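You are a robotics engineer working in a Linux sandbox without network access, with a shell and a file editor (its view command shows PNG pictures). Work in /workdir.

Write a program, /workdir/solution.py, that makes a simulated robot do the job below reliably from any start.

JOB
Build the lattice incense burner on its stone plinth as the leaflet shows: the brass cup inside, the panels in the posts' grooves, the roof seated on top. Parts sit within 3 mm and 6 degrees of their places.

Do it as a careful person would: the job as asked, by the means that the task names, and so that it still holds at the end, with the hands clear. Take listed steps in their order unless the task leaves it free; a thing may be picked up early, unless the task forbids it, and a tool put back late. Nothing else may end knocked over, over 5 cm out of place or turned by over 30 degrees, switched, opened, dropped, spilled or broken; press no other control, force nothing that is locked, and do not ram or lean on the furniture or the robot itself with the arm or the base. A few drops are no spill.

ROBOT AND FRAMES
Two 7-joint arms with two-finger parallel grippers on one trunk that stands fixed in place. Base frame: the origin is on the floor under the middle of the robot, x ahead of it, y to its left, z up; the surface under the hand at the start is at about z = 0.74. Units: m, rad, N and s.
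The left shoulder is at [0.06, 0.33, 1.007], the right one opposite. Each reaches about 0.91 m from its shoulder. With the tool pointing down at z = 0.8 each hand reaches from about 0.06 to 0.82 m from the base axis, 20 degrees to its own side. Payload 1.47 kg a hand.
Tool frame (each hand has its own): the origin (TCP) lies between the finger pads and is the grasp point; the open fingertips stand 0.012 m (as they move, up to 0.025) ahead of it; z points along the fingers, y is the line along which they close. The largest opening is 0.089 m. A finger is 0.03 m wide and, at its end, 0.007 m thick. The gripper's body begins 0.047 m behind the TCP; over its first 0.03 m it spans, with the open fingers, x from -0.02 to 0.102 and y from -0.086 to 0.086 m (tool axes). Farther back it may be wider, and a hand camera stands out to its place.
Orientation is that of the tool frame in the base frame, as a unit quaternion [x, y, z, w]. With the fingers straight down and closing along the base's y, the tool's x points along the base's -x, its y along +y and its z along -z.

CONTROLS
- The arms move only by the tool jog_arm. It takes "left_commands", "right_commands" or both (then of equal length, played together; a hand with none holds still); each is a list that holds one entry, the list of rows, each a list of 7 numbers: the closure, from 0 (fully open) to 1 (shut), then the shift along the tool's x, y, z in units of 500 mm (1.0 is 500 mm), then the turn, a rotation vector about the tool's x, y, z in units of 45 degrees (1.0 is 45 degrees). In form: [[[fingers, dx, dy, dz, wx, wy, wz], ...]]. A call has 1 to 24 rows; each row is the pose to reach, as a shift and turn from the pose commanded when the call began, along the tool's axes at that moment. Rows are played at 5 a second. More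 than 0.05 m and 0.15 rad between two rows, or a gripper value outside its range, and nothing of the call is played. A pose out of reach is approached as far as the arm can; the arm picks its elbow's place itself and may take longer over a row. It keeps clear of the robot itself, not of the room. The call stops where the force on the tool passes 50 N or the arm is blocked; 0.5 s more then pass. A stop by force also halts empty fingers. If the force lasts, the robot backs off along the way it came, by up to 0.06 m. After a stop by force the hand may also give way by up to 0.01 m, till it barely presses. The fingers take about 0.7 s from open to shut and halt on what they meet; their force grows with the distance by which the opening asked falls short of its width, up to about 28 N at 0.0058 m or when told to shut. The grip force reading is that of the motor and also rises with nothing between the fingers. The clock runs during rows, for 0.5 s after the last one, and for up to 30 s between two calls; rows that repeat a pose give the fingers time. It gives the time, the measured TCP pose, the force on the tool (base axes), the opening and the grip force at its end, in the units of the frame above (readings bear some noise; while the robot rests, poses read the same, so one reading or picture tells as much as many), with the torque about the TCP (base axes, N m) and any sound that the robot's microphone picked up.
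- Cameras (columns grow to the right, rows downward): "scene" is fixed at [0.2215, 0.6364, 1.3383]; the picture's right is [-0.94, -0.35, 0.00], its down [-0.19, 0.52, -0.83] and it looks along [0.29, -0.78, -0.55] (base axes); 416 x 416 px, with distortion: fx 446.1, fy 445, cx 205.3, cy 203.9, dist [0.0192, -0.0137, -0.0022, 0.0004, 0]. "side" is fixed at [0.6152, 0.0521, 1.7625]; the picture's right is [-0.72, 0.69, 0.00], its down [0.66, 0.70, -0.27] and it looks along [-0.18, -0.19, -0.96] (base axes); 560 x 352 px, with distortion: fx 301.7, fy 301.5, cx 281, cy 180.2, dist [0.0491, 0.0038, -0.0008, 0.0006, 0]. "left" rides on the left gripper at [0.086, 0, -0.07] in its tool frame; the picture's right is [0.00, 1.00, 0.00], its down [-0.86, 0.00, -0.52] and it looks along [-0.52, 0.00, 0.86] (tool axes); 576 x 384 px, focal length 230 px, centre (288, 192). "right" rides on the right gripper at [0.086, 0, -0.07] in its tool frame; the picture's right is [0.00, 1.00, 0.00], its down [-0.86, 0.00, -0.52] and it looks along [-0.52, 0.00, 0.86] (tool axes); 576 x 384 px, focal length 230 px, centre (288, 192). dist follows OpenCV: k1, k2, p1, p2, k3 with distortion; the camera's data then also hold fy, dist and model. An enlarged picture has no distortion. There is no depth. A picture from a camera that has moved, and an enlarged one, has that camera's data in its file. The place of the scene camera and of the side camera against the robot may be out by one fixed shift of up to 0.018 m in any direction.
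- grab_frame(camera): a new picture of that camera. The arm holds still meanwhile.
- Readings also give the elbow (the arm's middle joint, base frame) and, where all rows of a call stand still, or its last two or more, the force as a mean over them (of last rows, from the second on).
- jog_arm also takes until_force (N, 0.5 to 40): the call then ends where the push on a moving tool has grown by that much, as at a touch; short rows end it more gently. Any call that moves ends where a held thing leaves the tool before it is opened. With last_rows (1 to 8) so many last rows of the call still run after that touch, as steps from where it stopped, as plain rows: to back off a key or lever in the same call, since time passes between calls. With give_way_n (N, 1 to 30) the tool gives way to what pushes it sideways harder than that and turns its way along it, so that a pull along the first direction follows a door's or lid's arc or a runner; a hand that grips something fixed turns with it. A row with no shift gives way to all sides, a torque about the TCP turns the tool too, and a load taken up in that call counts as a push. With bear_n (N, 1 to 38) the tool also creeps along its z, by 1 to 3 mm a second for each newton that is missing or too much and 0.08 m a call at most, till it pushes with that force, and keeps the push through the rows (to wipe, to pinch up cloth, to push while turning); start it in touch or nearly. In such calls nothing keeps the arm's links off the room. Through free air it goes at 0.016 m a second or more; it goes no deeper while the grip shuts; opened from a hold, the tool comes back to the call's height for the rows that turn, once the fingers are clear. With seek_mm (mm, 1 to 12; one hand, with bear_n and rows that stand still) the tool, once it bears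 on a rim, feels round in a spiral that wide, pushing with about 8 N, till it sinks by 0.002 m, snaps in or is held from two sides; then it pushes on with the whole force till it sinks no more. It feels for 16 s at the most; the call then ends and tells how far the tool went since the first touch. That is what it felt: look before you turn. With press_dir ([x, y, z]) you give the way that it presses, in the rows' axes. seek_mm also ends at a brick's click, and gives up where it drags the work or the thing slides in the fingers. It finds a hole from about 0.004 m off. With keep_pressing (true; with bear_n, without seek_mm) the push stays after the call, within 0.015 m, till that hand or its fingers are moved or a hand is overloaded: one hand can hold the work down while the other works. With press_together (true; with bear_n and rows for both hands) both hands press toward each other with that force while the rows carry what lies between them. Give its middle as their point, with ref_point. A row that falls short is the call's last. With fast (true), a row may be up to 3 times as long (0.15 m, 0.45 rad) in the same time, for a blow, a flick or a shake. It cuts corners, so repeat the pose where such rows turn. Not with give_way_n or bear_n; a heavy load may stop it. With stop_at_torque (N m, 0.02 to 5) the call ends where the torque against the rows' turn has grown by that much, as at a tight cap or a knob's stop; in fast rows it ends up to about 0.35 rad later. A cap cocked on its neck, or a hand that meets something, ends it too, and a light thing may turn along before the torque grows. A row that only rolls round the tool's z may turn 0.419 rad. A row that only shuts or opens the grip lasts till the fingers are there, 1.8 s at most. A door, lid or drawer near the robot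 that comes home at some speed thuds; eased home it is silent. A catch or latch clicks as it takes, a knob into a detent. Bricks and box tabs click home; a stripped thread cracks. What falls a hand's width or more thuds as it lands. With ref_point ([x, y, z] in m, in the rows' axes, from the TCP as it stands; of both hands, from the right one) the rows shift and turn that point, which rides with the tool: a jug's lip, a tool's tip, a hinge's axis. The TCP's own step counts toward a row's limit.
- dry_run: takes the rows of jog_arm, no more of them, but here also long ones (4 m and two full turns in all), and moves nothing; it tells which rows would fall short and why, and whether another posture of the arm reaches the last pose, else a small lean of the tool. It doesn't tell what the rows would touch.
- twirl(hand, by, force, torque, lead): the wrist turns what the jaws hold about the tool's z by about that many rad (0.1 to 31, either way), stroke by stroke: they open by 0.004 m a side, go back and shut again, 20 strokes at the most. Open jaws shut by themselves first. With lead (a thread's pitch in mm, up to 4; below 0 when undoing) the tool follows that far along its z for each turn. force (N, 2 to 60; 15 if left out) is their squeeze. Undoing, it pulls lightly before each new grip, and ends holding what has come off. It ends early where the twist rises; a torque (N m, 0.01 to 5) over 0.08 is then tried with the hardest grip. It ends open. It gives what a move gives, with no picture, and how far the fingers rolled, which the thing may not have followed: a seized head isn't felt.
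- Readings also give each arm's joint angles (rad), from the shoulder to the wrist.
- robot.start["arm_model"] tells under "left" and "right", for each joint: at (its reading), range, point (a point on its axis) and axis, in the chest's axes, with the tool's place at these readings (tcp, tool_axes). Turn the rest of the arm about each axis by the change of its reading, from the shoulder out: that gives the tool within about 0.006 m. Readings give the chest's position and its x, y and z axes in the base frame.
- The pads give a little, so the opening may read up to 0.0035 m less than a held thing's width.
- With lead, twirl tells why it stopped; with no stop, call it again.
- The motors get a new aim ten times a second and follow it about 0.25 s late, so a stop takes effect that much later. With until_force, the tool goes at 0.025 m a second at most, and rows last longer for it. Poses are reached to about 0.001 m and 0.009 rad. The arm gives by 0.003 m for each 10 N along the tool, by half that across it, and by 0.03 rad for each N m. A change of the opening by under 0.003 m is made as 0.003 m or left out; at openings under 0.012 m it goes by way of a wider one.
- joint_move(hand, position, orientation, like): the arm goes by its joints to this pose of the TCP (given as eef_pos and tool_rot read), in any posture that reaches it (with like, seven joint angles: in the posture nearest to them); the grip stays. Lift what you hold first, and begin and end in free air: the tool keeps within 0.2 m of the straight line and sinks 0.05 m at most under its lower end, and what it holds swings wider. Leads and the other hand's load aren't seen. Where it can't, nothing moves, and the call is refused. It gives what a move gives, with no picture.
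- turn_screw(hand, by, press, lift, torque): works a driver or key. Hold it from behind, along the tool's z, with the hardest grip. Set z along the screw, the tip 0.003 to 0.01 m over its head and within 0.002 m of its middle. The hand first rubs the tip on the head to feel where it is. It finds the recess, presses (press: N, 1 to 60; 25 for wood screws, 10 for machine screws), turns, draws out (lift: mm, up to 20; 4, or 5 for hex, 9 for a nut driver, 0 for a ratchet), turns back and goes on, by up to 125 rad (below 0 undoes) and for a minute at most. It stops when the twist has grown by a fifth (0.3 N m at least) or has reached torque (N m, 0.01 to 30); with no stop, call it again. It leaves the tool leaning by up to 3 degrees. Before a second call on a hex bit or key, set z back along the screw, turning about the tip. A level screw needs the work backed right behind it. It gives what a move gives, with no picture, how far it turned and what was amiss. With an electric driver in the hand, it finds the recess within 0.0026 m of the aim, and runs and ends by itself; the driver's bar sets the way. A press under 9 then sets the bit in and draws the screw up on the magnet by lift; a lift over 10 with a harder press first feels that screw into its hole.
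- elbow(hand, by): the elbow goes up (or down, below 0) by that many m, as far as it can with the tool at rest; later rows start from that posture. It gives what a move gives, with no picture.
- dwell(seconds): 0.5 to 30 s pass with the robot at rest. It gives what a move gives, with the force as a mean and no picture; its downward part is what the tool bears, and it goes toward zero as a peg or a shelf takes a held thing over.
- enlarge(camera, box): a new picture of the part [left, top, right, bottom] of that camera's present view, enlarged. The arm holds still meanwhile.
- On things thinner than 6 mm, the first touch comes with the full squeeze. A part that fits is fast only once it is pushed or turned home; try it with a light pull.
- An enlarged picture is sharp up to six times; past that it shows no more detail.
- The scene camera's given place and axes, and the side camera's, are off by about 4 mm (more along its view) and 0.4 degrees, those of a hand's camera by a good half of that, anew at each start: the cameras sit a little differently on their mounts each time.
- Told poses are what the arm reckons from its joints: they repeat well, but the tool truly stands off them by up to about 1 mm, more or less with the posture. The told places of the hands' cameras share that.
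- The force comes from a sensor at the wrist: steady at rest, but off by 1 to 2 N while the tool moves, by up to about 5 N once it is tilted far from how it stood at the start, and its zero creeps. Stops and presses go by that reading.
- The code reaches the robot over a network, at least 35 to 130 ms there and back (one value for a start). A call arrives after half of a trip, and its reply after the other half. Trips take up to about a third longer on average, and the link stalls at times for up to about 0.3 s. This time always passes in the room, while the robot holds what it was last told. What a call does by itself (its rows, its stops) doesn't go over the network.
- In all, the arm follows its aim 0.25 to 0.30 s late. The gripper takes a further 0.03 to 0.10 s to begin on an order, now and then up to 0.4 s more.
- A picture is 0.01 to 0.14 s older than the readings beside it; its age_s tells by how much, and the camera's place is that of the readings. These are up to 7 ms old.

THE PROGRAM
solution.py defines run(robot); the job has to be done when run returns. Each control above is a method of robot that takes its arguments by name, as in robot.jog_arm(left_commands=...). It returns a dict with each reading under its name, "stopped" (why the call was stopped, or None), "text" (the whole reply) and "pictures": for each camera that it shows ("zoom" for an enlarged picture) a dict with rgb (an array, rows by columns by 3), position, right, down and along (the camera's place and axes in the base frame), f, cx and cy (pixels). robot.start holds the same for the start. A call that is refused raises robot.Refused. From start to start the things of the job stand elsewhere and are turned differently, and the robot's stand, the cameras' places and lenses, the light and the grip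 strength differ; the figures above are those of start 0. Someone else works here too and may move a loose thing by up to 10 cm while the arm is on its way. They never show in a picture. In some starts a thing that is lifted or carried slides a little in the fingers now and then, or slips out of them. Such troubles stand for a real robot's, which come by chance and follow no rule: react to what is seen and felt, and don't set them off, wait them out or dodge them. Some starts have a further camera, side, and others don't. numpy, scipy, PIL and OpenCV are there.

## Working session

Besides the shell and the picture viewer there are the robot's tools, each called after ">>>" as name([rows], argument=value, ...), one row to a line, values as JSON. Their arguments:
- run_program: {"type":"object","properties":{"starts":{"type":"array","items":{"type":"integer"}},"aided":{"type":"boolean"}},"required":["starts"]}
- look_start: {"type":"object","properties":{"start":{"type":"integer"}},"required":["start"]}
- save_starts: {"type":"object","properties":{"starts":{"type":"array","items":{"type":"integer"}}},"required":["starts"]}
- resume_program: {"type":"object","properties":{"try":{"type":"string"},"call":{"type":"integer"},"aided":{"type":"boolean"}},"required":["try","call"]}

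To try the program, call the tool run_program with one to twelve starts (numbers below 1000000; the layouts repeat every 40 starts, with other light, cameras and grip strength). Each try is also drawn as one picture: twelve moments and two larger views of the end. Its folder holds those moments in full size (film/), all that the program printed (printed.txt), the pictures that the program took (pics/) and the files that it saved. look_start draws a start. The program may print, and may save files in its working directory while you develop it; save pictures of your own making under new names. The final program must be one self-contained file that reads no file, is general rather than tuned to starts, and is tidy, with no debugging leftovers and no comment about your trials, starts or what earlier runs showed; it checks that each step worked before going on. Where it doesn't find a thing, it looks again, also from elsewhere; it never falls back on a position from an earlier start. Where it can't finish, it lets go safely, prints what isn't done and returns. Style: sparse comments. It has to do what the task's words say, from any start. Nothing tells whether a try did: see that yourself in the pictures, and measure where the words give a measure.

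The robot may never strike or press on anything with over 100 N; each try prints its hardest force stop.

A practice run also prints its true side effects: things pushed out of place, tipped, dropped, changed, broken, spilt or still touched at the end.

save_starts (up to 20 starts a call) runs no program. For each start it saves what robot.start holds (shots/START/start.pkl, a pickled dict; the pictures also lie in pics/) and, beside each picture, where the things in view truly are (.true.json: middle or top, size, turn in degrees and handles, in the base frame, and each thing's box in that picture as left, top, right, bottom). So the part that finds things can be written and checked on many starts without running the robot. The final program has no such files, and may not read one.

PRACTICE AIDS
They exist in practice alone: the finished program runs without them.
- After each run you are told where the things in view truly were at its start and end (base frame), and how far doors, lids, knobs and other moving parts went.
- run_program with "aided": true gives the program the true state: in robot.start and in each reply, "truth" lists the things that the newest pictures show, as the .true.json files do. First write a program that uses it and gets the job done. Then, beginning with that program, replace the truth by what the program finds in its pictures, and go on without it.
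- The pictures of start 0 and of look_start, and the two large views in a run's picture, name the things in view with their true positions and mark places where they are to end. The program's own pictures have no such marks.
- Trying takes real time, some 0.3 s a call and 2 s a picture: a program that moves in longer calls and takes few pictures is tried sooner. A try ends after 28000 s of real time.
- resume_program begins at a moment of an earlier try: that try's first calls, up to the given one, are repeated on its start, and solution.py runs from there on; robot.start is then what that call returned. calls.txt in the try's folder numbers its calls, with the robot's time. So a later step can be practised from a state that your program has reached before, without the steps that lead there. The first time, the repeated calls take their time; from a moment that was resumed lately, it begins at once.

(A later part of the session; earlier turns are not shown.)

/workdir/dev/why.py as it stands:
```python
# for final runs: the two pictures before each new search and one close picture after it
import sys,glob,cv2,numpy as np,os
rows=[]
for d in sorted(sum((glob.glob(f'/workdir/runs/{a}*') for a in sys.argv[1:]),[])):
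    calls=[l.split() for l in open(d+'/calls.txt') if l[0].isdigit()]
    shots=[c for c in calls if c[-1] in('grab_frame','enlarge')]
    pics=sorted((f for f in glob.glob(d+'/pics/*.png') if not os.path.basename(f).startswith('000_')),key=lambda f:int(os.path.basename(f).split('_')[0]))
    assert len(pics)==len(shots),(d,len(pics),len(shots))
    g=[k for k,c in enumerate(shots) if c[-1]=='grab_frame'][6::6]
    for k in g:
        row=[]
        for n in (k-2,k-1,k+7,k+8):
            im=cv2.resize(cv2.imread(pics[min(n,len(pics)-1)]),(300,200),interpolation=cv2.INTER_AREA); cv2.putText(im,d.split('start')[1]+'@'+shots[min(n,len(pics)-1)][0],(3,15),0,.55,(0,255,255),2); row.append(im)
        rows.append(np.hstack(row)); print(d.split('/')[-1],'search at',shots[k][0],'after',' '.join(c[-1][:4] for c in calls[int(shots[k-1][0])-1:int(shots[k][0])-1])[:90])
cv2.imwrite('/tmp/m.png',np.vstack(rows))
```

>>> run_program(starts=[136,137,138,139,140,141,142,143,144,145,146,147])

```text
start 136: the program ran to its end; ended at 561 s after 451 calls; force stops 0; side effects: none; picture: runs/038_start136/film.png
truly, at the start (base frame, m): brass ash cup middle [0.519, 0.087, 0.752], turned 156.0 degrees; grooved post middle [0.704, 0.533, 0.797], turned -79.0 degrees; grooved post middle [0.716, 0.469, 0.797], turned 11.0 degrees; grooved post middle [0.729, 0.406, 0.797], turned -79.0 degrees; grooved post middle [0.742, 0.342, 0.797], turned -169.0 degrees; lattice panel middle [0.644, 0.039, 0.787], turned 27.0 degrees; lattice panel middle [0.664, 0.0, 0.787], turned 27.0 degrees; lattice panel middle [0.684, -0.039, 0.787], turned 27.0 degrees; lattice panel middle [0.704, -0.079, 0.787], turned 27.0 degrees; stepped roof middle [0.572, 0.4, 0.769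], turned 118.0 degrees; stone plinth middle [0.69, 0.16, 0.754], turned -90.0 degrees; panel holder middle [0.674, -0.02, 0.753], turned -63.0 degrees; post holder middle [0.723, 0.438, 0.75], turned -79.0 degrees
truly, at the end (base frame, m): brass ash cup middle [0.691, 0.16, 0.774], turned 157.0 degrees; grooved post middle [0.732, 0.202, 0.801], turned 180.0 degrees; grooved post middle [0.648, 0.118, 0.801], turned 0.0 degrees; grooved post middle [0.648, 0.202, 0.801], turned -90.0 degrees; grooved post middle [0.732, 0.118, 0.801], turned 90.0 degrees; lattice panel middle [0.731, 0.16, 0.809], turned -90.0 degrees; lattice panel middle [0.647, 0.16, 0.809], turned -90.0 degrees; lattice panel middle [0.69, 0.202, 0.809], turned 0.0 degrees; lattice panel middle [0.69, 0.118, 0.809], turned 0.0 degrees; stepped roof middle [0.69, 0.161, 0.875], turned 90.0 degrees; black thumb nut middle [0.56, 0.76, 0.752], turned -90.0 degrees; carousel disc middle [0.677, -0.64, 0.765], turned -70.0 degrees; swivel cover middle [0.65, 0.78, 0.746], turned -87.0 degrees; brass collar middle [0.56, 0.85, 0.744], turned -90.0 degrees; post holder middle [0.723, 0.438, 0.75], turned -79.0 degrees

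start 137: the program ran to its end; ended at 541 s after 442 calls; force stops 0; side effects: none; picture: runs/038_start137/film.png
truly, at the start (base frame, m): brass ash cup middle [0.479, -0.253, 0.752], turned 157.0 degrees; grooved post middle [0.606, 0.309, 0.797], turned -86.0 degrees; grooved post middle [0.61, 0.244, 0.797], turned 4.0 degrees; grooved post middle [0.614, 0.179, 0.797], turned -86.0 degrees; grooved post middle [0.618, 0.114, 0.797], turned -176.0 degrees; lattice panel middle [0.578, -0.22, 0.787], turned 13.0 degrees; lattice panel middle [0.587, -0.263, 0.787], turned 13.0 degrees; lattice panel middle [0.597, -0.306, 0.787], turned 13.0 degrees; lattice panel middle [0.606, -0.349, 0.787], turned 13.0 degrees; stepped roof middle [0.48, 0.139, 0.769], turned 156.0 degrees; stone plinth middle [0.54, -0.04, 0.754], turned -90.0 degrees; post holder middle [0.612, 0.211, 0.75], turned -86.0 degrees; panel holder middle [0.592, -0.285, 0.753], turned -77.0 degrees; leaflet middle [0.788, -0.019, 0.873], turned -90.0 degrees
truly, at the end (base frame, m): brass ash cup middle [0.541, -0.04, 0.774], turned 127.0 degrees; grooved post middle [0.582, 0.002, 0.801], turned 180.0 degrees; grooved post middle [0.498, -0.082, 0.801], turned 0.0 degrees; grooved post middle [0.498, 0.002, 0.801], turned -91.0 degrees; grooved post middle [0.582, -0.082, 0.801], turned 90.0 degrees; lattice panel middle [0.582, -0.04, 0.81], turned 90.0 degrees; lattice panel middle [0.54, 0.002, 0.809], turned 0.0 degrees; lattice panel middle [0.498, -0.039, 0.809], turned 90.0 degrees; lattice panel middle [0.541, -0.082, 0.809], turned 0.0 degrees; stepped roof middle [0.541, -0.038, 0.875], turned -180.0 degrees; swivel cover middle [0.5, 0.58,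 0.746], turned -87.0 degrees; black thumb nut middle [0.41, 0.56, 0.752], turned -90.0 degrees; dark tier middle [0.6, 0.58, 0.751], turned -93.0 degrees; bottom tier middle [0.55, 0.78, 0.793], turned -90.0 degrees; carousel disc middle [0.527, -0.84, 0.765], turned -70.0 degrees; leaflet middle [0.79, 0.78, 0.873], turned -90.0 degrees

start 138: the program ran to its end; ended at 546 s after 431 calls; force stops 0; side effects: none; picture: runs/038_start138/film.png
truly, at the start (base frame, m): brass ash cup middle [0.495, 0.077, 0.752], turned 15.0 degrees; grooved post middle [0.674, 0.45, 0.797], turned -98.0 degrees; grooved post middle [0.666, 0.386, 0.797], turned -8.0 degrees; grooved post middle [0.657, 0.321, 0.797], turned -98.0 degrees; grooved post middle [0.648, 0.257, 0.797], turned 172.0 degrees; lattice panel middle [0.589, -0.086, 0.787], turned 11.0 degrees; lattice panel middle [0.597, -0.129, 0.787], turned 11.0 degrees; lattice panel middle [0.606, -0.173, 0.787], turned 11.0 degrees; lattice panel middle [0.614, -0.216, 0.787], turned 11.0 degrees; stepped roof middle [0.537, 0.371, 0.769], turned -82.0 degrees; panel holder middle [0.601, -0.151, 0.753], turned -79.0 degrees; black thumb nut middle [0.51, 0.71, 0.752], turned -90.0 degrees; brass collar middle [0.51, 0.8, 0.744], turned -90.0 degrees; swivel cover middle [0.6, 0.73, 0.746], turned -87.0 degrees; stone plinth middle [0.64, 0.11, 0.754], turned -90.0 degrees
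truly, at the end (base frame, m): brass ash cup middle [0.64, 0.11, 0.774], turned 15.0 degrees; grooved post middle [0.682, 0.152, 0.801], turned 180.0 degrees; grooved post middle [0.598, 0.068, 0.801], turned 0.0 degrees; grooved post middle [0.598, 0.152, 0.801], turned -90.0 degrees; grooved post middle [0.682, 0.068, 0.801], turned 90.0 degrees; lattice panel middle [0.682, 0.109, 0.809], turned -90.0 degrees; lattice panel middle [0.64, 0.152, 0.809], turned 0.0 degrees; lattice panel middle [0.598, 0.111, 0.809], turned 90.0 degrees; lattice panel middle [0.64, 0.068, 0.809], turned 0.0 degrees; stepped roof middle [0.641, 0.11, 0.874], turned -90.0 degrees; black thumb nut middle [0.51, 0.71, 0.752], turned -90.0 degrees; carousel disc middle [0.627, -0.69, 0.765], turned -70.0 degrees; swivel cover middle [0.6, 0.73, 0.746], turned -87.0 degrees; brass collar middle [0.51, 0.8, 0.744], turned -90.0 degrees; dark tier middle [0.7, 0.73, 0.751], turned -93.0 degrees

start 139: the program ran to its end; ended at 536 s after 432 calls; force stops 0; side effects: none; picture: runs/038_start139/film.png
truly, at the start (base frame, m): brass ash cup middle [0.549, -0.086, 0.752], turned -70.0 degrees; grooved post middle [0.754, 0.431, 0.797], turned -86.0 degrees; grooved post middle [0.758, 0.366, 0.797], turned 4.0 degrees; grooved post middle [0.762, 0.301, 0.797], turned -86.0 degrees; grooved post middle [0.766, 0.237, 0.797], turned -176.0 degrees; lattice panel middle [0.669, -0.082, 0.787], turned 1.0 degrees; lattice panel middle [0.67, -0.126, 0.787], turned 1.0 degrees; lattice panel middle [0.671, -0.17, 0.787], turned 1.0 degrees; lattice panel middle [0.672, -0.214, 0.787], turned 1.0 degrees; stepped roof middle [0.565, 0.219, 0.769], turned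 -179.0 degrees; black thumb nut middle [0.56, 0.66, 0.752], turned -90.0 degrees; brass collar middle [0.56, 0.75, 0.744], turned -90.0 degrees; swivel cover middle [0.65, 0.68, 0.746], turned -87.0 degrees; carousel disc middle [0.677, -0.74, 0.765], turned -70.0 degrees
truly, at the end (base frame, m): brass ash cup middle [0.691, 0.06, 0.774], turned -70.0 degrees; grooved post middle [0.648, 0.102, 0.801], turned -90.0 degrees; grooved post middle [0.732, 0.018, 0.801], turned 90.0 degrees; grooved post middle [0.648, 0.018, 0.801], turned 0.0 degrees; grooved post middle [0.732, 0.102, 0.801], turned 180.0 degrees; lattice panel middle [0.69, 0.102, 0.809], turned 0.0 degrees; lattice panel middle [0.732, 0.06, 0.809], turned -90.0 degrees; lattice panel middle [0.691, 0.018, 0.809], turned 0.0 degrees; lattice panel middle [0.648, 0.061, 0.809], turned 90.0 degrees; stepped roof middle [0.69, 0.061, 0.875], turned 180.0 degrees; black thumb nut middle [0.56, 0.66, 0.752], turned -90.0 degrees; brass collar middle [0.56, 0.75, 0.744], turned -90.0 degrees; swivel cover middle [0.65, 0.68, 0.746], turned -87.0 degrees; carousel disc middle [0.677, -0.74, 0.765], turned -70.0 degrees; dark tier middle [0.75, 0.68, 0.751], turned -93.0 degrees

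start 140: the program ran to its end; ended at 554 s after 438 calls; force stops 0; side effects: none; picture: runs/038_start140/film.png
truly, at the start (base frame, m): brass ash cup middle [0.612, -0.302, 0.752], turned -59.0 degrees; grooved post middle [0.726, 0.377, 0.797], turned -89.0 degrees; grooved post middle [0.727, 0.312, 0.797], turned 1.0 degrees; grooved post middle [0.727, 0.247, 0.797], turned -89.0 degrees; grooved post middle [0.728, 0.182, 0.797], turned -179.0 degrees; lattice panel middle [0.641, -0.084, 0.787], turned -3.0 degrees; lattice panel middle [0.639, -0.127, 0.787], turned -3.0 degrees; lattice panel middle [0.637, -0.171, 0.787], turned -3.0 degrees; lattice panel middle [0.635, -0.215, 0.787], turned -3.0 degrees; stepped roof middle [0.597, 0.341, 0.769], turned -107.0 degrees; black thumb nut middle [0.56, 0.66, 0.752], turned -90.0 degrees; brass collar middle [0.56, 0.75, 0.744], turned -90.0 degrees; swivel cover middle [0.65, 0.68, 0.746], turned -87.0 degrees; dark tier middle [0.75, 0.68, 0.751], turned -93.0 degrees; bottom tier middle [0.7, 0.88, 0.793], turned -90.0 degrees; carousel disc middle [0.677, -0.74, 0.765], turned -70.0 degrees
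truly, at the end (base frame, m): brass ash cup middle [0.691, 0.061, 0.774], turned -59.0 degrees; grooved post middle [0.648, 0.102, 0.801], turned -90.0 degrees; grooved post middle [0.732, 0.018, 0.801], turned 90.0 degrees; grooved post middle [0.648, 0.018, 0.801], turned 0.0 degrees; grooved post middle [0.732, 0.102, 0.801], turned -179.0 degrees; lattice panel middle [0.69, 0.102, 0.809], turned 0.0 degrees; lattice panel middle [0.732, 0.06, 0.809], turned -90.0 degrees; lattice panel middle [0.648, 0.06, 0.809], turned 90.0 degrees; lattice panel middle [0.69, 0.018, 0.809], turned 0.0 degrees; stepped roof middle [0.689, 0.059, 0.875], turned 180.0 degrees; black thumb nut middle [0.56, 0.66, 0.752], turned -90.0 degrees; brass collar middle [0.56, 0.75, 0.744], turned -90.0 degrees; swivel cover middle [0.65, 0.68, 0.746], turned -87.0 degrees; carousel disc middle [0.677, -0.74, 0.765], turned -70.0 degrees; dark tier middle [0.75, 0.68, 0.751], turned -93.0 degrees

start 141: the program ran to its end; ended at 541 s after 437 calls; force stops 0; side effects: none; picture: runs/038_start141/film.png
truly, at the start (base frame, m): brass ash cup middle [0.561, -0.226, 0.752], turned 175.0 degrees; grooved post middle [0.702, 0.33, 0.797], turned -82.0 degrees; grooved post middle [0.711, 0.266, 0.797], turned 8.0 degrees; grooved post middle [0.72, 0.201, 0.797], turned -82.0 degrees; grooved post middle [0.729, 0.137, 0.797], turned -172.0 degrees; lattice panel middle [0.701, -0.125, 0.787], turned -1.0 degrees; lattice panel middle [0.7, -0.169, 0.787], turned -1.0 degrees; lattice panel middle [0.699, -0.213, 0.787], turned -1.0 degrees; lattice panel middle [0.699, -0.257, 0.787], turned -1.0 degrees; stepped roof middle [0.574, 0.257, 0.769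], turned -29.0 degrees; black thumb nut middle [0.51, 0.61, 0.752], turned -90.0 degrees; brass collar middle [0.51, 0.7, 0.744], turned -90.0 degrees; panel holder middle [0.7, -0.191, 0.753], turned -91.0 degrees; swivel cover middle [0.6, 0.63, 0.746], turned -87.0 degrees; dark tier middle [0.7, 0.63, 0.751], turned -93.0 degrees; bottom tier middle [0.65, 0.83, 0.793], turned -90.0 degrees
truly, at the end (base frame, m): brass ash cup middle [0.641, 0.011, 0.774], turned -155.0 degrees; grooved post middle [0.682, 0.052, 0.801], turned -179.0 degrees; grooved post middle [0.598, -0.031, 0.801], turned 0.0 degrees; grooved post middle [0.598, 0.052, 0.801], turned -91.0 degrees; grooved post middle [0.682, -0.032, 0.801], turned 91.0 degrees; lattice panel middle [0.682, 0.011, 0.809], turned 90.0 degrees; lattice panel middle [0.64, 0.052, 0.809], turned 0.0 degrees; lattice panel middle [0.597, 0.01, 0.809], turned 90.0 degrees; lattice panel middle [0.64, -0.032, 0.809], turned 0.0 degrees; stepped roof middle [0.641, 0.012, 0.875], turned -90.0 degrees; black thumb nut middle [0.51, 0.61, 0.752], turned -90.0 degrees; brass collar middle [0.51, 0.7, 0.744], turned -90.0 degrees; swivel cover middle [0.6, 0.63, 0.746], turned -87.0 degrees; dark tier middle [0.7, 0.63, 0.751], turned -93.0 degrees; carousel disc middle [0.627, -0.79, 0.765], turned -70.0 degrees; bottom tier middle [0.65, 0.83, 0.793], turned -90.0 degrees

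start 142: the program ran to its end; ended at 839 s after 601 calls; force stops 0; side effects: none; picture: runs/038_start142/film.png
truly, at the start (base frame, m): brass ash cup middle [0.527, -0.101, 0.752], turned -163.0 degrees; grooved post middle [0.701, 0.489, 0.797], turned -94.0 degrees; grooved post middle [0.697, 0.424, 0.797], turned -4.0 degrees; grooved post middle [0.692, 0.359, 0.797], turned -94.0 degrees; grooved post middle [0.687, 0.294, 0.797], turned 176.0 degrees; lattice panel middle [0.695, -0.06, 0.787], turned 1.0 degrees; lattice panel middle [0.696, -0.104, 0.787], turned 1.0 degrees; lattice panel middle [0.696, -0.148, 0.787], turned 1.0 degrees; lattice panel middle [0.697, -0.192, 0.787], turned 1.0 degrees; stepped roof middle [0.58, 0.394, 0.769], turned -178.0 degrees; black thumb nut middle [0.51, 0.71, 0.752], turned -90.0 degrees; brass collar middle [0.51, 0.8, 0.744], turned -90.0 degrees; panel holder middle [0.696, -0.126, 0.753], turned -89.0 degrees; swivel cover middle [0.6, 0.73, 0.746], turned -87.0 degrees
truly, at the end (base frame, m): brass ash cup middle [0.641, 0.11, 0.774], turned -166.0 degrees; grooved post middle [0.682, 0.152, 0.801], turned -180.0 degrees; grooved post middle [0.598, 0.068, 0.801], turned 0.0 degrees; grooved post middle [0.598, 0.152, 0.801], turned -90.0 degrees; grooved post middle [0.682, 0.068, 0.801], turned 89.0 degrees; lattice panel middle [0.682, 0.109, 0.809], turned -90.0 degrees; lattice panel middle [0.641, 0.152, 0.809], turned 0.0 degrees; lattice panel middle [0.641, 0.068, 0.809], turned 0.0 degrees; lattice panel middle [0.598, 0.109, 0.809], turned 90.0 degrees; stepped roof middle [0.641, 0.109, 0.875], turned 180.0 degrees; black thumb nut middle [0.51, 0.71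, 0.752], turned -90.0 degrees; carousel disc middle [0.627, -0.69, 0.765], turned -70.0 degrees; swivel cover middle [0.6, 0.73, 0.746], turned -87.0 degrees; dark tier middle [0.7, 0.73, 0.751], turned -93.0 degrees

start 143: the program ran to its end; ended at 657 s after 482 calls; force stops 0; side effects: none; picture: runs/038_start143/film.png
truly, at the start (base frame, m): brass ash cup middle [0.648, -0.276, 0.752], turned -160.0 degrees; grooved post middle [0.573, 0.315, 0.797], turned -87.0 degrees; grooved post middle [0.577, 0.251, 0.797], turned 3.0 degrees; grooved post middle [0.58, 0.186, 0.797], turned -87.0 degrees; grooved post middle [0.584, 0.121, 0.797], turned -177.0 degrees; lattice panel middle [0.497, -0.181, 0.787], turned -9.0 degrees; lattice panel middle [0.49, -0.225, 0.787], turned -9.0 degrees; lattice panel middle [0.483, -0.268, 0.787], turned -9.0 degrees; lattice panel middle [0.477, -0.312, 0.787], turned -9.0 degrees; stepped roof middle [0.426, 0.147, 0.769], turned -71.0 degrees; panel holder middle [0.487, -0.246, 0.753], turned -99.0 degrees; post holder middle [0.579, 0.218, 0.75], turned -87.0 degrees; stone plinth middle [0.54, -0.04, 0.754], turned -90.0 degrees; leaflet middle [0.777, 0.0, 0.873], turned -94.0 degrees
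truly, at the end (base frame, m): brass ash cup middle [0.541, -0.04, 0.774], turned -131.0 degrees; grooved post middle [0.582, 0.002, 0.801], turned 180.0 degrees; grooved post middle [0.498, -0.082, 0.801], turned 1.0 degrees; grooved post middle [0.498, 0.002, 0.801], turned -90.0 degrees; grooved post middle [0.582, -0.082, 0.801], turned 90.0 degrees; lattice panel middle [0.582, -0.04, 0.809], turned 90.0 degrees; lattice panel middle [0.498, -0.039, 0.809], turned 90.0 degrees; lattice panel middle [0.54, 0.002, 0.809], turned 0.0 degrees; lattice panel middle [0.54, -0.082, 0.809], turned 0.0 degrees; stepped roof middle [0.54, -0.039, 0.875], turned -90.0 degrees; swivel cover middle [0.5, 0.58, 0.746], turned -87.0 degrees; black thumb nut middle [0.41, 0.56, 0.752], turned -90.0 degrees; brass collar middle [0.41, 0.65, 0.744], turned -90.0 degrees; dark tier middle [0.6, 0.58, 0.751], turned -93.0 degrees; bottom tier middle [0.55, 0.78, 0.793], turned -90.0 degrees; carousel disc middle [0.527, -0.84, 0.765], turned -70.0 degrees

start 144: the program ran to its end; ended at 547 s after 442 calls; force stops 0; side effects: none; picture: runs/038_start144/film.png
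truly, at the start (base frame, m): brass ash cup middle [0.487, -0.357, 0.752], turned 169.0 degrees; grooved post middle [0.638, 0.326, 0.797], turned -93.0 degrees; grooved post middle [0.636, 0.261, 0.797], turned -3.0 degrees; grooved post middle [0.633, 0.196, 0.797], turned -93.0 degrees; grooved post middle [0.63, 0.131, 0.797], turned 177.0 degrees; lattice panel middle [0.615, -0.184, 0.787], turned -1.0 degrees; lattice panel middle [0.614, -0.228, 0.787], turned -1.0 degrees; lattice panel middle [0.613, -0.272, 0.787], turned -1.0 degrees; lattice panel middle [0.613, -0.316, 0.787], turned -1.0 degrees; stepped roof middle [0.443, 0.109, 0.769], turned -1.0 degrees; swivel cover middle [0.5, 0.58, 0.746], turned -87.0 degrees; black thumb nut middle [0.41, 0.56, 0.752], turned -90.0 degrees; brass collar middle [0.41, 0.65, 0.744], turned -90.0 degrees; dark tier middle [0.6, 0.58, 0.751], turned -93.0 degrees; bottom tier middle [0.55, 0.78, 0.793], turned -90.0 degrees; panel holder middle [0.614, -0.25, 0.753], turned -91.0 degrees
truly, at the end (base frame, m): brass ash cup middle [0.54, -0.039, 0.774], turned -101.0 degrees; grooved post middle [0.582, 0.002, 0.801], turned -180.0 degrees; grooved post middle [0.498, -0.082, 0.801], turned 0.0 degrees; grooved post middle [0.498, 0.002, 0.801], turned -90.0 degrees; grooved post middle [0.582, -0.082, 0.801], turned 90.0 degrees; lattice panel middle [0.582, -0.04, 0.809], turned 90.0 degrees; lattice panel middle [0.498, -0.04, 0.809], turned 90.0 degrees; lattice panel middle [0.54, 0.002, 0.809], turned 0.0 degrees; lattice panel middle [0.541, -0.083, 0.809], turned 0.0 degrees; stepped roof middle [0.539, -0.04, 0.875], turned 0.0 degrees; swivel cover middle [0.5, 0.58, 0.746], turned -87.0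 degrees; black thumb nut middle [0.41, 0.56, 0.752], turned -90.0 degrees; dark tier middle [0.6, 0.58, 0.751], turned -93.0 degrees; carousel disc middle [0.527, -0.84, 0.765], turned -70.0 degrees; leaflet middle [0.79, 0.78, 0.873], turned -90.0 degrees

start 145: the program ran to its end; ended at 551 s after 435 calls; force stops 0; side effects: none; picture: runs/038_start145/film.png
truly, at the start (base frame, m): brass ash cup middle [0.697, -0.327, 0.752], turned 141.0 degrees; grooved post middle [0.698, 0.377, 0.797], turned -114.0 degrees; grooved post middle [0.671, 0.318, 0.797], turned -24.0 degrees; grooved post middle [0.645, 0.259, 0.797], turned -114.0 degrees; grooved post middle [0.618, 0.2, 0.797], turned 156.0 degrees; lattice panel middle [0.602, -0.067, 0.787], turned -16.0 degrees; lattice panel middle [0.59, -0.11, 0.787], turned -16.0 degrees; lattice panel middle [0.578, -0.152, 0.787], turned -16.0 degrees; lattice panel middle [0.566, -0.194, 0.787], turned -16.0 degrees; stepped roof middle [0.473, 0.169, 0.769], turned 80.0 degrees; panel holder middle [0.584, -0.131, 0.753], turned -106.0 degrees; black thumb nut middle [0.51, 0.66, 0.752], turned -90.0 degrees; brass collar middle [0.51, 0.75, 0.744], turned -90.0 degrees; swivel cover middle [0.6, 0.68, 0.746], turned -87.0 degrees; stone plinth middle [0.64, 0.06, 0.754], turned -90.0 degrees
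truly, at the end (base frame, m): brass ash cup middle [0.641, 0.061, 0.774], turned 171.0 degrees; grooved post middle [0.682, 0.102, 0.801], turned -180.0 degrees; grooved post middle [0.598, 0.019, 0.801], turned 0.0 degrees; grooved post middle [0.598, 0.102, 0.801], turned -90.0 degrees; grooved post middle [0.682, 0.018, 0.801], turned 89.0 degrees; lattice panel middle [0.682, 0.06, 0.809], turned -90.0 degrees; lattice panel middle [0.641, 0.102, 0.809], turned 0.0 degrees; lattice panel middle [0.64, 0.019, 0.809], turned 0.0 degrees; lattice panel middle [0.598, 0.061, 0.809], turned 90.0 degrees; stepped roof middle [0.641, 0.061, 0.874], turned 0.0 degrees; black thumb nut middle [0.51, 0.66, 0.752], turned -90.0 degrees; swivel cover middle [0.6, 0.68, 0.746], turned -87.0 degrees; carousel disc middle [0.627, -0.74, 0.765], turned -70.0 degrees; dark tier middle [0.7, 0.68, 0.751], turned -93.0 degrees

start 146: the program ran to its end; ended at 533 s after 432 calls; force stops 0; side effects: none; picture: runs/038_start146/film.png
truly, at the start (base frame, m): brass ash cup middle [0.572, -0.076, 0.752], turned 33.0 degrees; grooved post middle [0.75, 0.338, 0.797], turned -90.0 degrees; grooved post middle [0.75, 0.273, 0.797], turned 0.0 degrees; grooved post middle [0.75, 0.208, 0.797], turned -90.0 degrees; grooved post middle [0.75, 0.143, 0.797], turned -180.0 degrees; lattice panel middle [0.614, -0.156, 0.787], turned -2.0 degrees; lattice panel middle [0.612, -0.2, 0.787], turned -2.0 degrees; lattice panel middle [0.611, -0.244, 0.787], turned -2.0 degrees; lattice panel middle [0.609, -0.288, 0.787], turned -2.0 degrees; stepped roof middle [0.582, 0.238, 0.769], turned 126.0 degrees; black thumb nut middle [0.56, 0.61, 0.752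], turned -90.0 degrees; brass collar middle [0.56, 0.7, 0.744], turned -90.0 degrees; swivel cover middle [0.65, 0.63, 0.746], turned -87.0 degrees; bottom tier middle [0.7, 0.83, 0.793], turned -90.0 degrees; dark tier middle [0.75, 0.63, 0.751], turned -93.0 degrees
truly, at the end (base frame, m): brass ash cup middle [0.691, 0.01, 0.774], turned 33.0 degrees; grooved post middle [0.648, 0.052, 0.801], turned -90.0 degrees; grooved post middle [0.732, -0.032, 0.801], turned 90.0 degrees; grooved post middle [0.648, -0.032, 0.801], turned 0.0 degrees; grooved post middle [0.732, 0.052, 0.801], turned -179.0 degrees; lattice panel middle [0.732, 0.01, 0.809], turned -90.0 degrees; lattice panel middle [0.648, 0.01, 0.809], turned 90.0 degrees; lattice panel middle [0.69, -0.032, 0.809], turned 0.0 degrees; lattice panel middle [0.691, 0.052, 0.809], turned 0.0 degrees; stepped roof middle [0.689, 0.01, 0.875], turned 90.0 degrees; black thumb nut middle [0.56, 0.61, 0.752], turned -90.0 degrees; brass collar middle [0.56, 0.7, 0.744], turned -90.0 degrees; swivel cover middle [0.65, 0.63, 0.746], turned -87.0 degrees; carousel disc middle [0.677, -0.79, 0.765], turned -70.0 degrees; dark tier middle [0.75, 0.63, 0.751], turned -93.0 degrees; bottom tier middle [0.7, 0.83, 0.793], turned -90.0 degrees

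start 147: the program ran to its end; ended at 521 s after 433 calls; force stops 0; side effects: none; picture: runs/038_start147/film.png
truly, at the start (base frame, m): brass ash cup middle [0.507, 0.127, 0.752], turned -156.0 degrees; grooved post middle [0.682, 0.402, 0.797], turned -68.0 degrees; grooved post middle [0.706, 0.341, 0.797], turned 22.0 degrees; grooved post middle [0.73, 0.281, 0.797], turned -68.0 degrees; grooved post middle [0.754, 0.22, 0.797], turned -158.0 degrees; lattice panel middle [0.569, -0.103, 0.787], turned -1.0 degrees; lattice panel middle [0.568, -0.147, 0.787], turned -1.0 degrees; lattice panel middle [0.568, -0.191, 0.787], turned -1.0 degrees; lattice panel middle [0.567, -0.235, 0.787], turned -1.0 degrees; stepped roof middle [0.557, 0.358, 0.769], turned 95.0 degrees; panel holder middle [0.568, -0.169, 0.753], turned -91.0 degrees; black thumb nut middle [0.51, 0.66, 0.752], turned -90.0 degrees; brass collar middle [0.51, 0.75, 0.744], turned -90.0 degrees; stone plinth middle [0.64, 0.06, 0.754], turned -90.0 degrees; swivel cover middle [0.6, 0.68, 0.746], turned -87.0 degrees
truly, at the end (base frame, m): brass ash cup middle [0.641, 0.06, 0.774], turned -156.0 degrees; grooved post middle [0.598, 0.102, 0.801], turned -91.0 degrees; grooved post middle [0.682, 0.018, 0.801], turned 90.0 degrees; grooved post middle [0.598, 0.018, 0.801], turned 0.0 degrees; grooved post middle [0.682, 0.102, 0.801], turned -180.0 degrees; lattice panel middle [0.682, 0.06, 0.809], turned -90.0 degrees; lattice panel middle [0.64, 0.102, 0.809], turned 0.0 degrees; lattice panel middle [0.64, 0.018, 0.809], turned 0.0 degrees; lattice panel middle [0.598, 0.06, 0.809], turned 90.0 degrees; stepped roof middle [0.641, 0.06, 0.874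], turned 90.0 degrees; black thumb nut middle [0.51, 0.66, 0.752], turned -90.0 degrees; swivel cover middle [0.6, 0.68, 0.746], turned -87.0 degrees; brass collar middle [0.51, 0.75, 0.744], turned -90.0 degrees; carousel disc middle [0.627, -0.74, 0.765], turned -70.0 degrees; dark tier middle [0.7, 0.68, 0.751], turned -93.0 degrees; bottom tier middle [0.65, 0.88, 0.793], turned -90.0 degrees
```

```bash
cd /workdir && python dev/why.py 038; for f in runs/038_*/printed.txt; do echo "$f: $(wc -c < $f)"; cat $f; done; cmp solution.py runs/038_start147/solution.py && cmp solution.py runs/035_start100/solution.py && echo same; grep -n '#' solution.py | head -60
```

```text
038_start142 search at 80 after enla jog_ jog_ jog_ jog_ jog_ jog_ jog_ jog_ join jog_ jog_ join jog_
038_start142 search at 203 after enla jog_ jog_ jog_ jog_ jog_ jog_ jog_ jog_ jog_ join jog_ jog_ join jog_
038_start143 search at 408 after enla jog_ jog_ join jog_ jog_ jog_ join jog_
runs/038_start136/printed.txt: 0
runs/038_start137/printed.txt: 0
runs/038_start138/printed.txt: 0
runs/038_start139/printed.txt: 0
runs/038_start140/printed.txt: 0
runs/038_start141/printed.txt: 0
runs/038_start142/printed.txt: 0
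runs/038_start143/printed.txt: 0
runs/038_start144/printed.txt: 0
runs/038_start145/printed.txt: 0
runs/038_start146/printed.txt: 0
runs/038_start147/printed.txt: 0
same
26:# ---------------------------------------------------------------- geometry
167:# Sizes in mm; each origin is the middle of the underside. A post's grooves face its +x and +y.
187:# Where the parts belong, in the plinth's frame.
193:# The hand, in its tool frame.
219:# ---------------------------------------------------------------- vision
349:            # Errors are shared along an edge, so a picture counts as a few points only.
458:                # A part that has fallen may catch more light than it did standing.
547:# ---------------------------------------------------------------- arms
677:        # Rows count from the commanded pose, which can't be read: it is averaged from the measured ones.
729:            # The last unknown is how much wider than they are the fingers appear.
741:# ---------------------------------------------------------------- the parts
743:# The tool's pose on the part, the part's width there, the opening on the way in, how much speaks
744:# against this grip, and how far short of its seat the part has to be let go.
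857:        # The pads centre and square the part; along them it stays as it stood.
940:# ---------------------------------------------------------------- moving about
1018:# ---------------------------------------------------------------- looking
1111:    # ---- the burner and what is brought to it
1207:    # ---- what has fallen or been moved
1280:# ---------------------------------------------------------------- planning
1346:        # Where no way is clear, one that is nearly so will do: the part turns as it slides.
1397:# ---------------------------------------------------------------- the job
```

View /workdir/runs/038_start142/film.png

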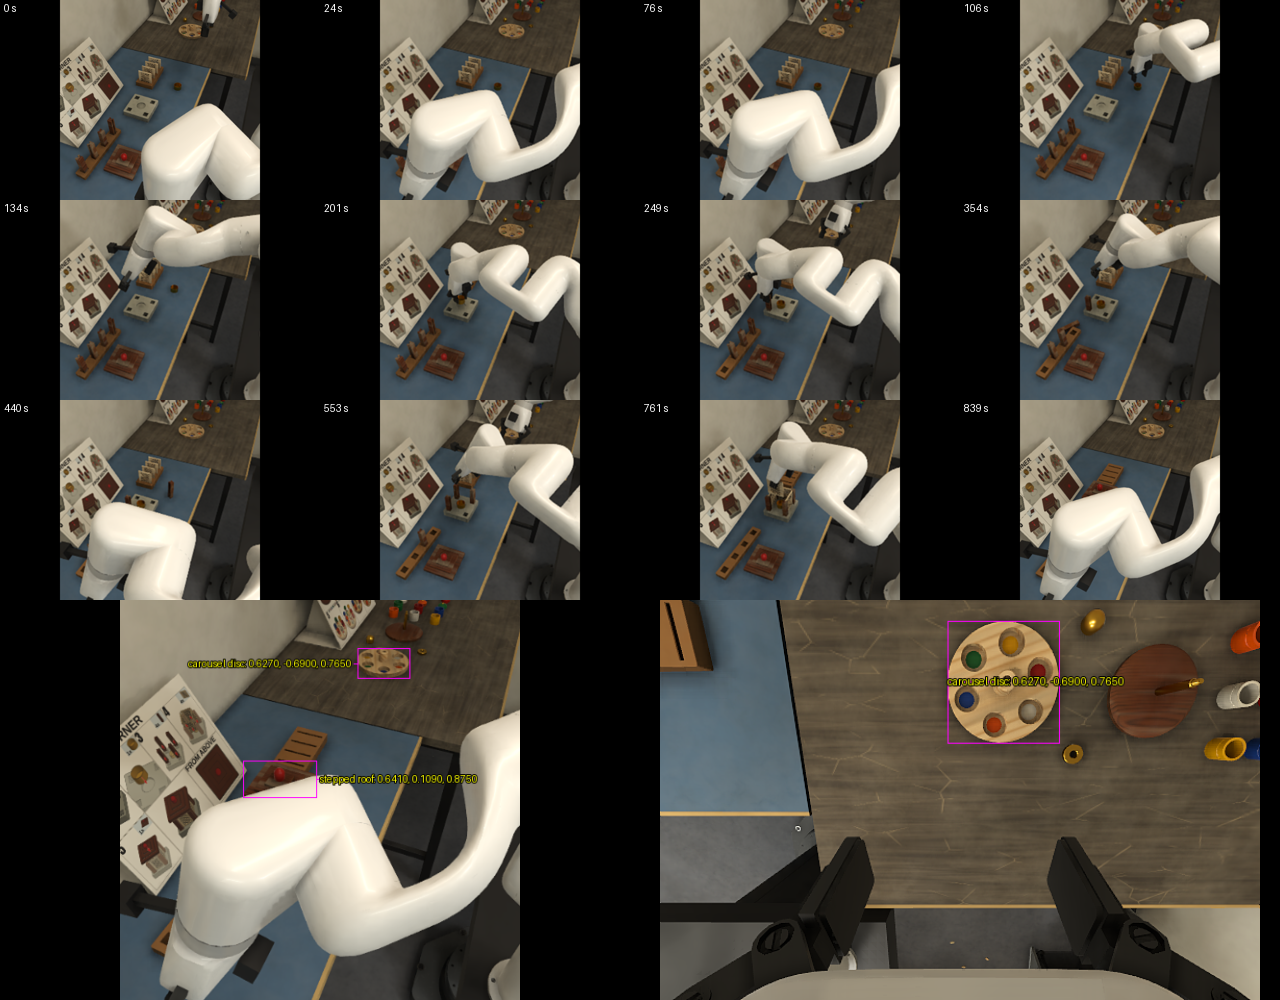

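View /tmp/m.png

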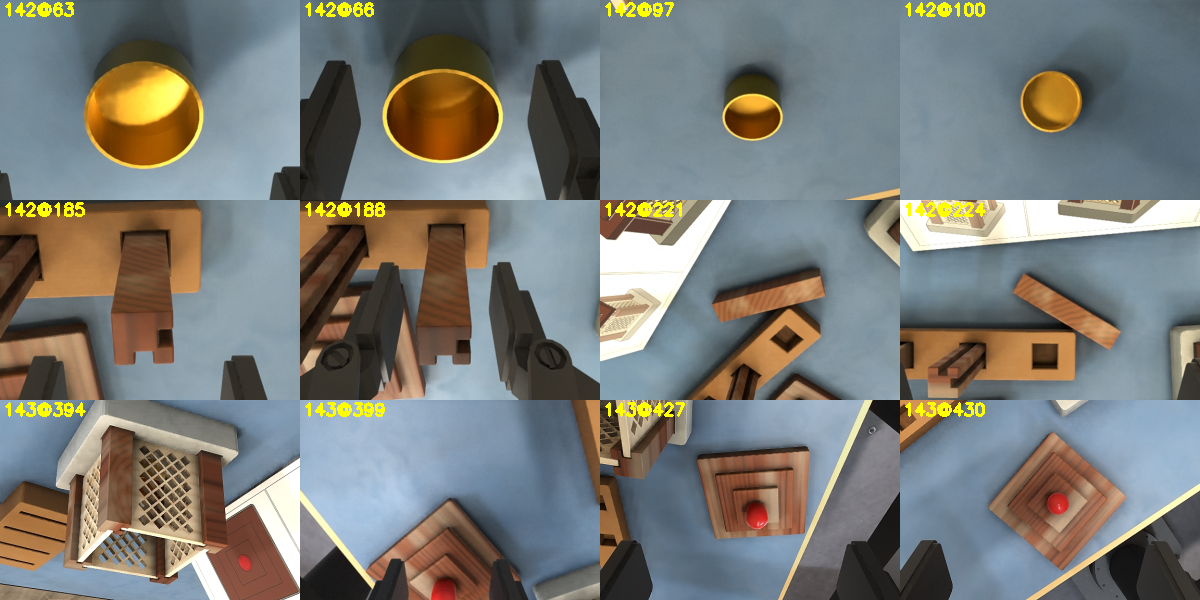

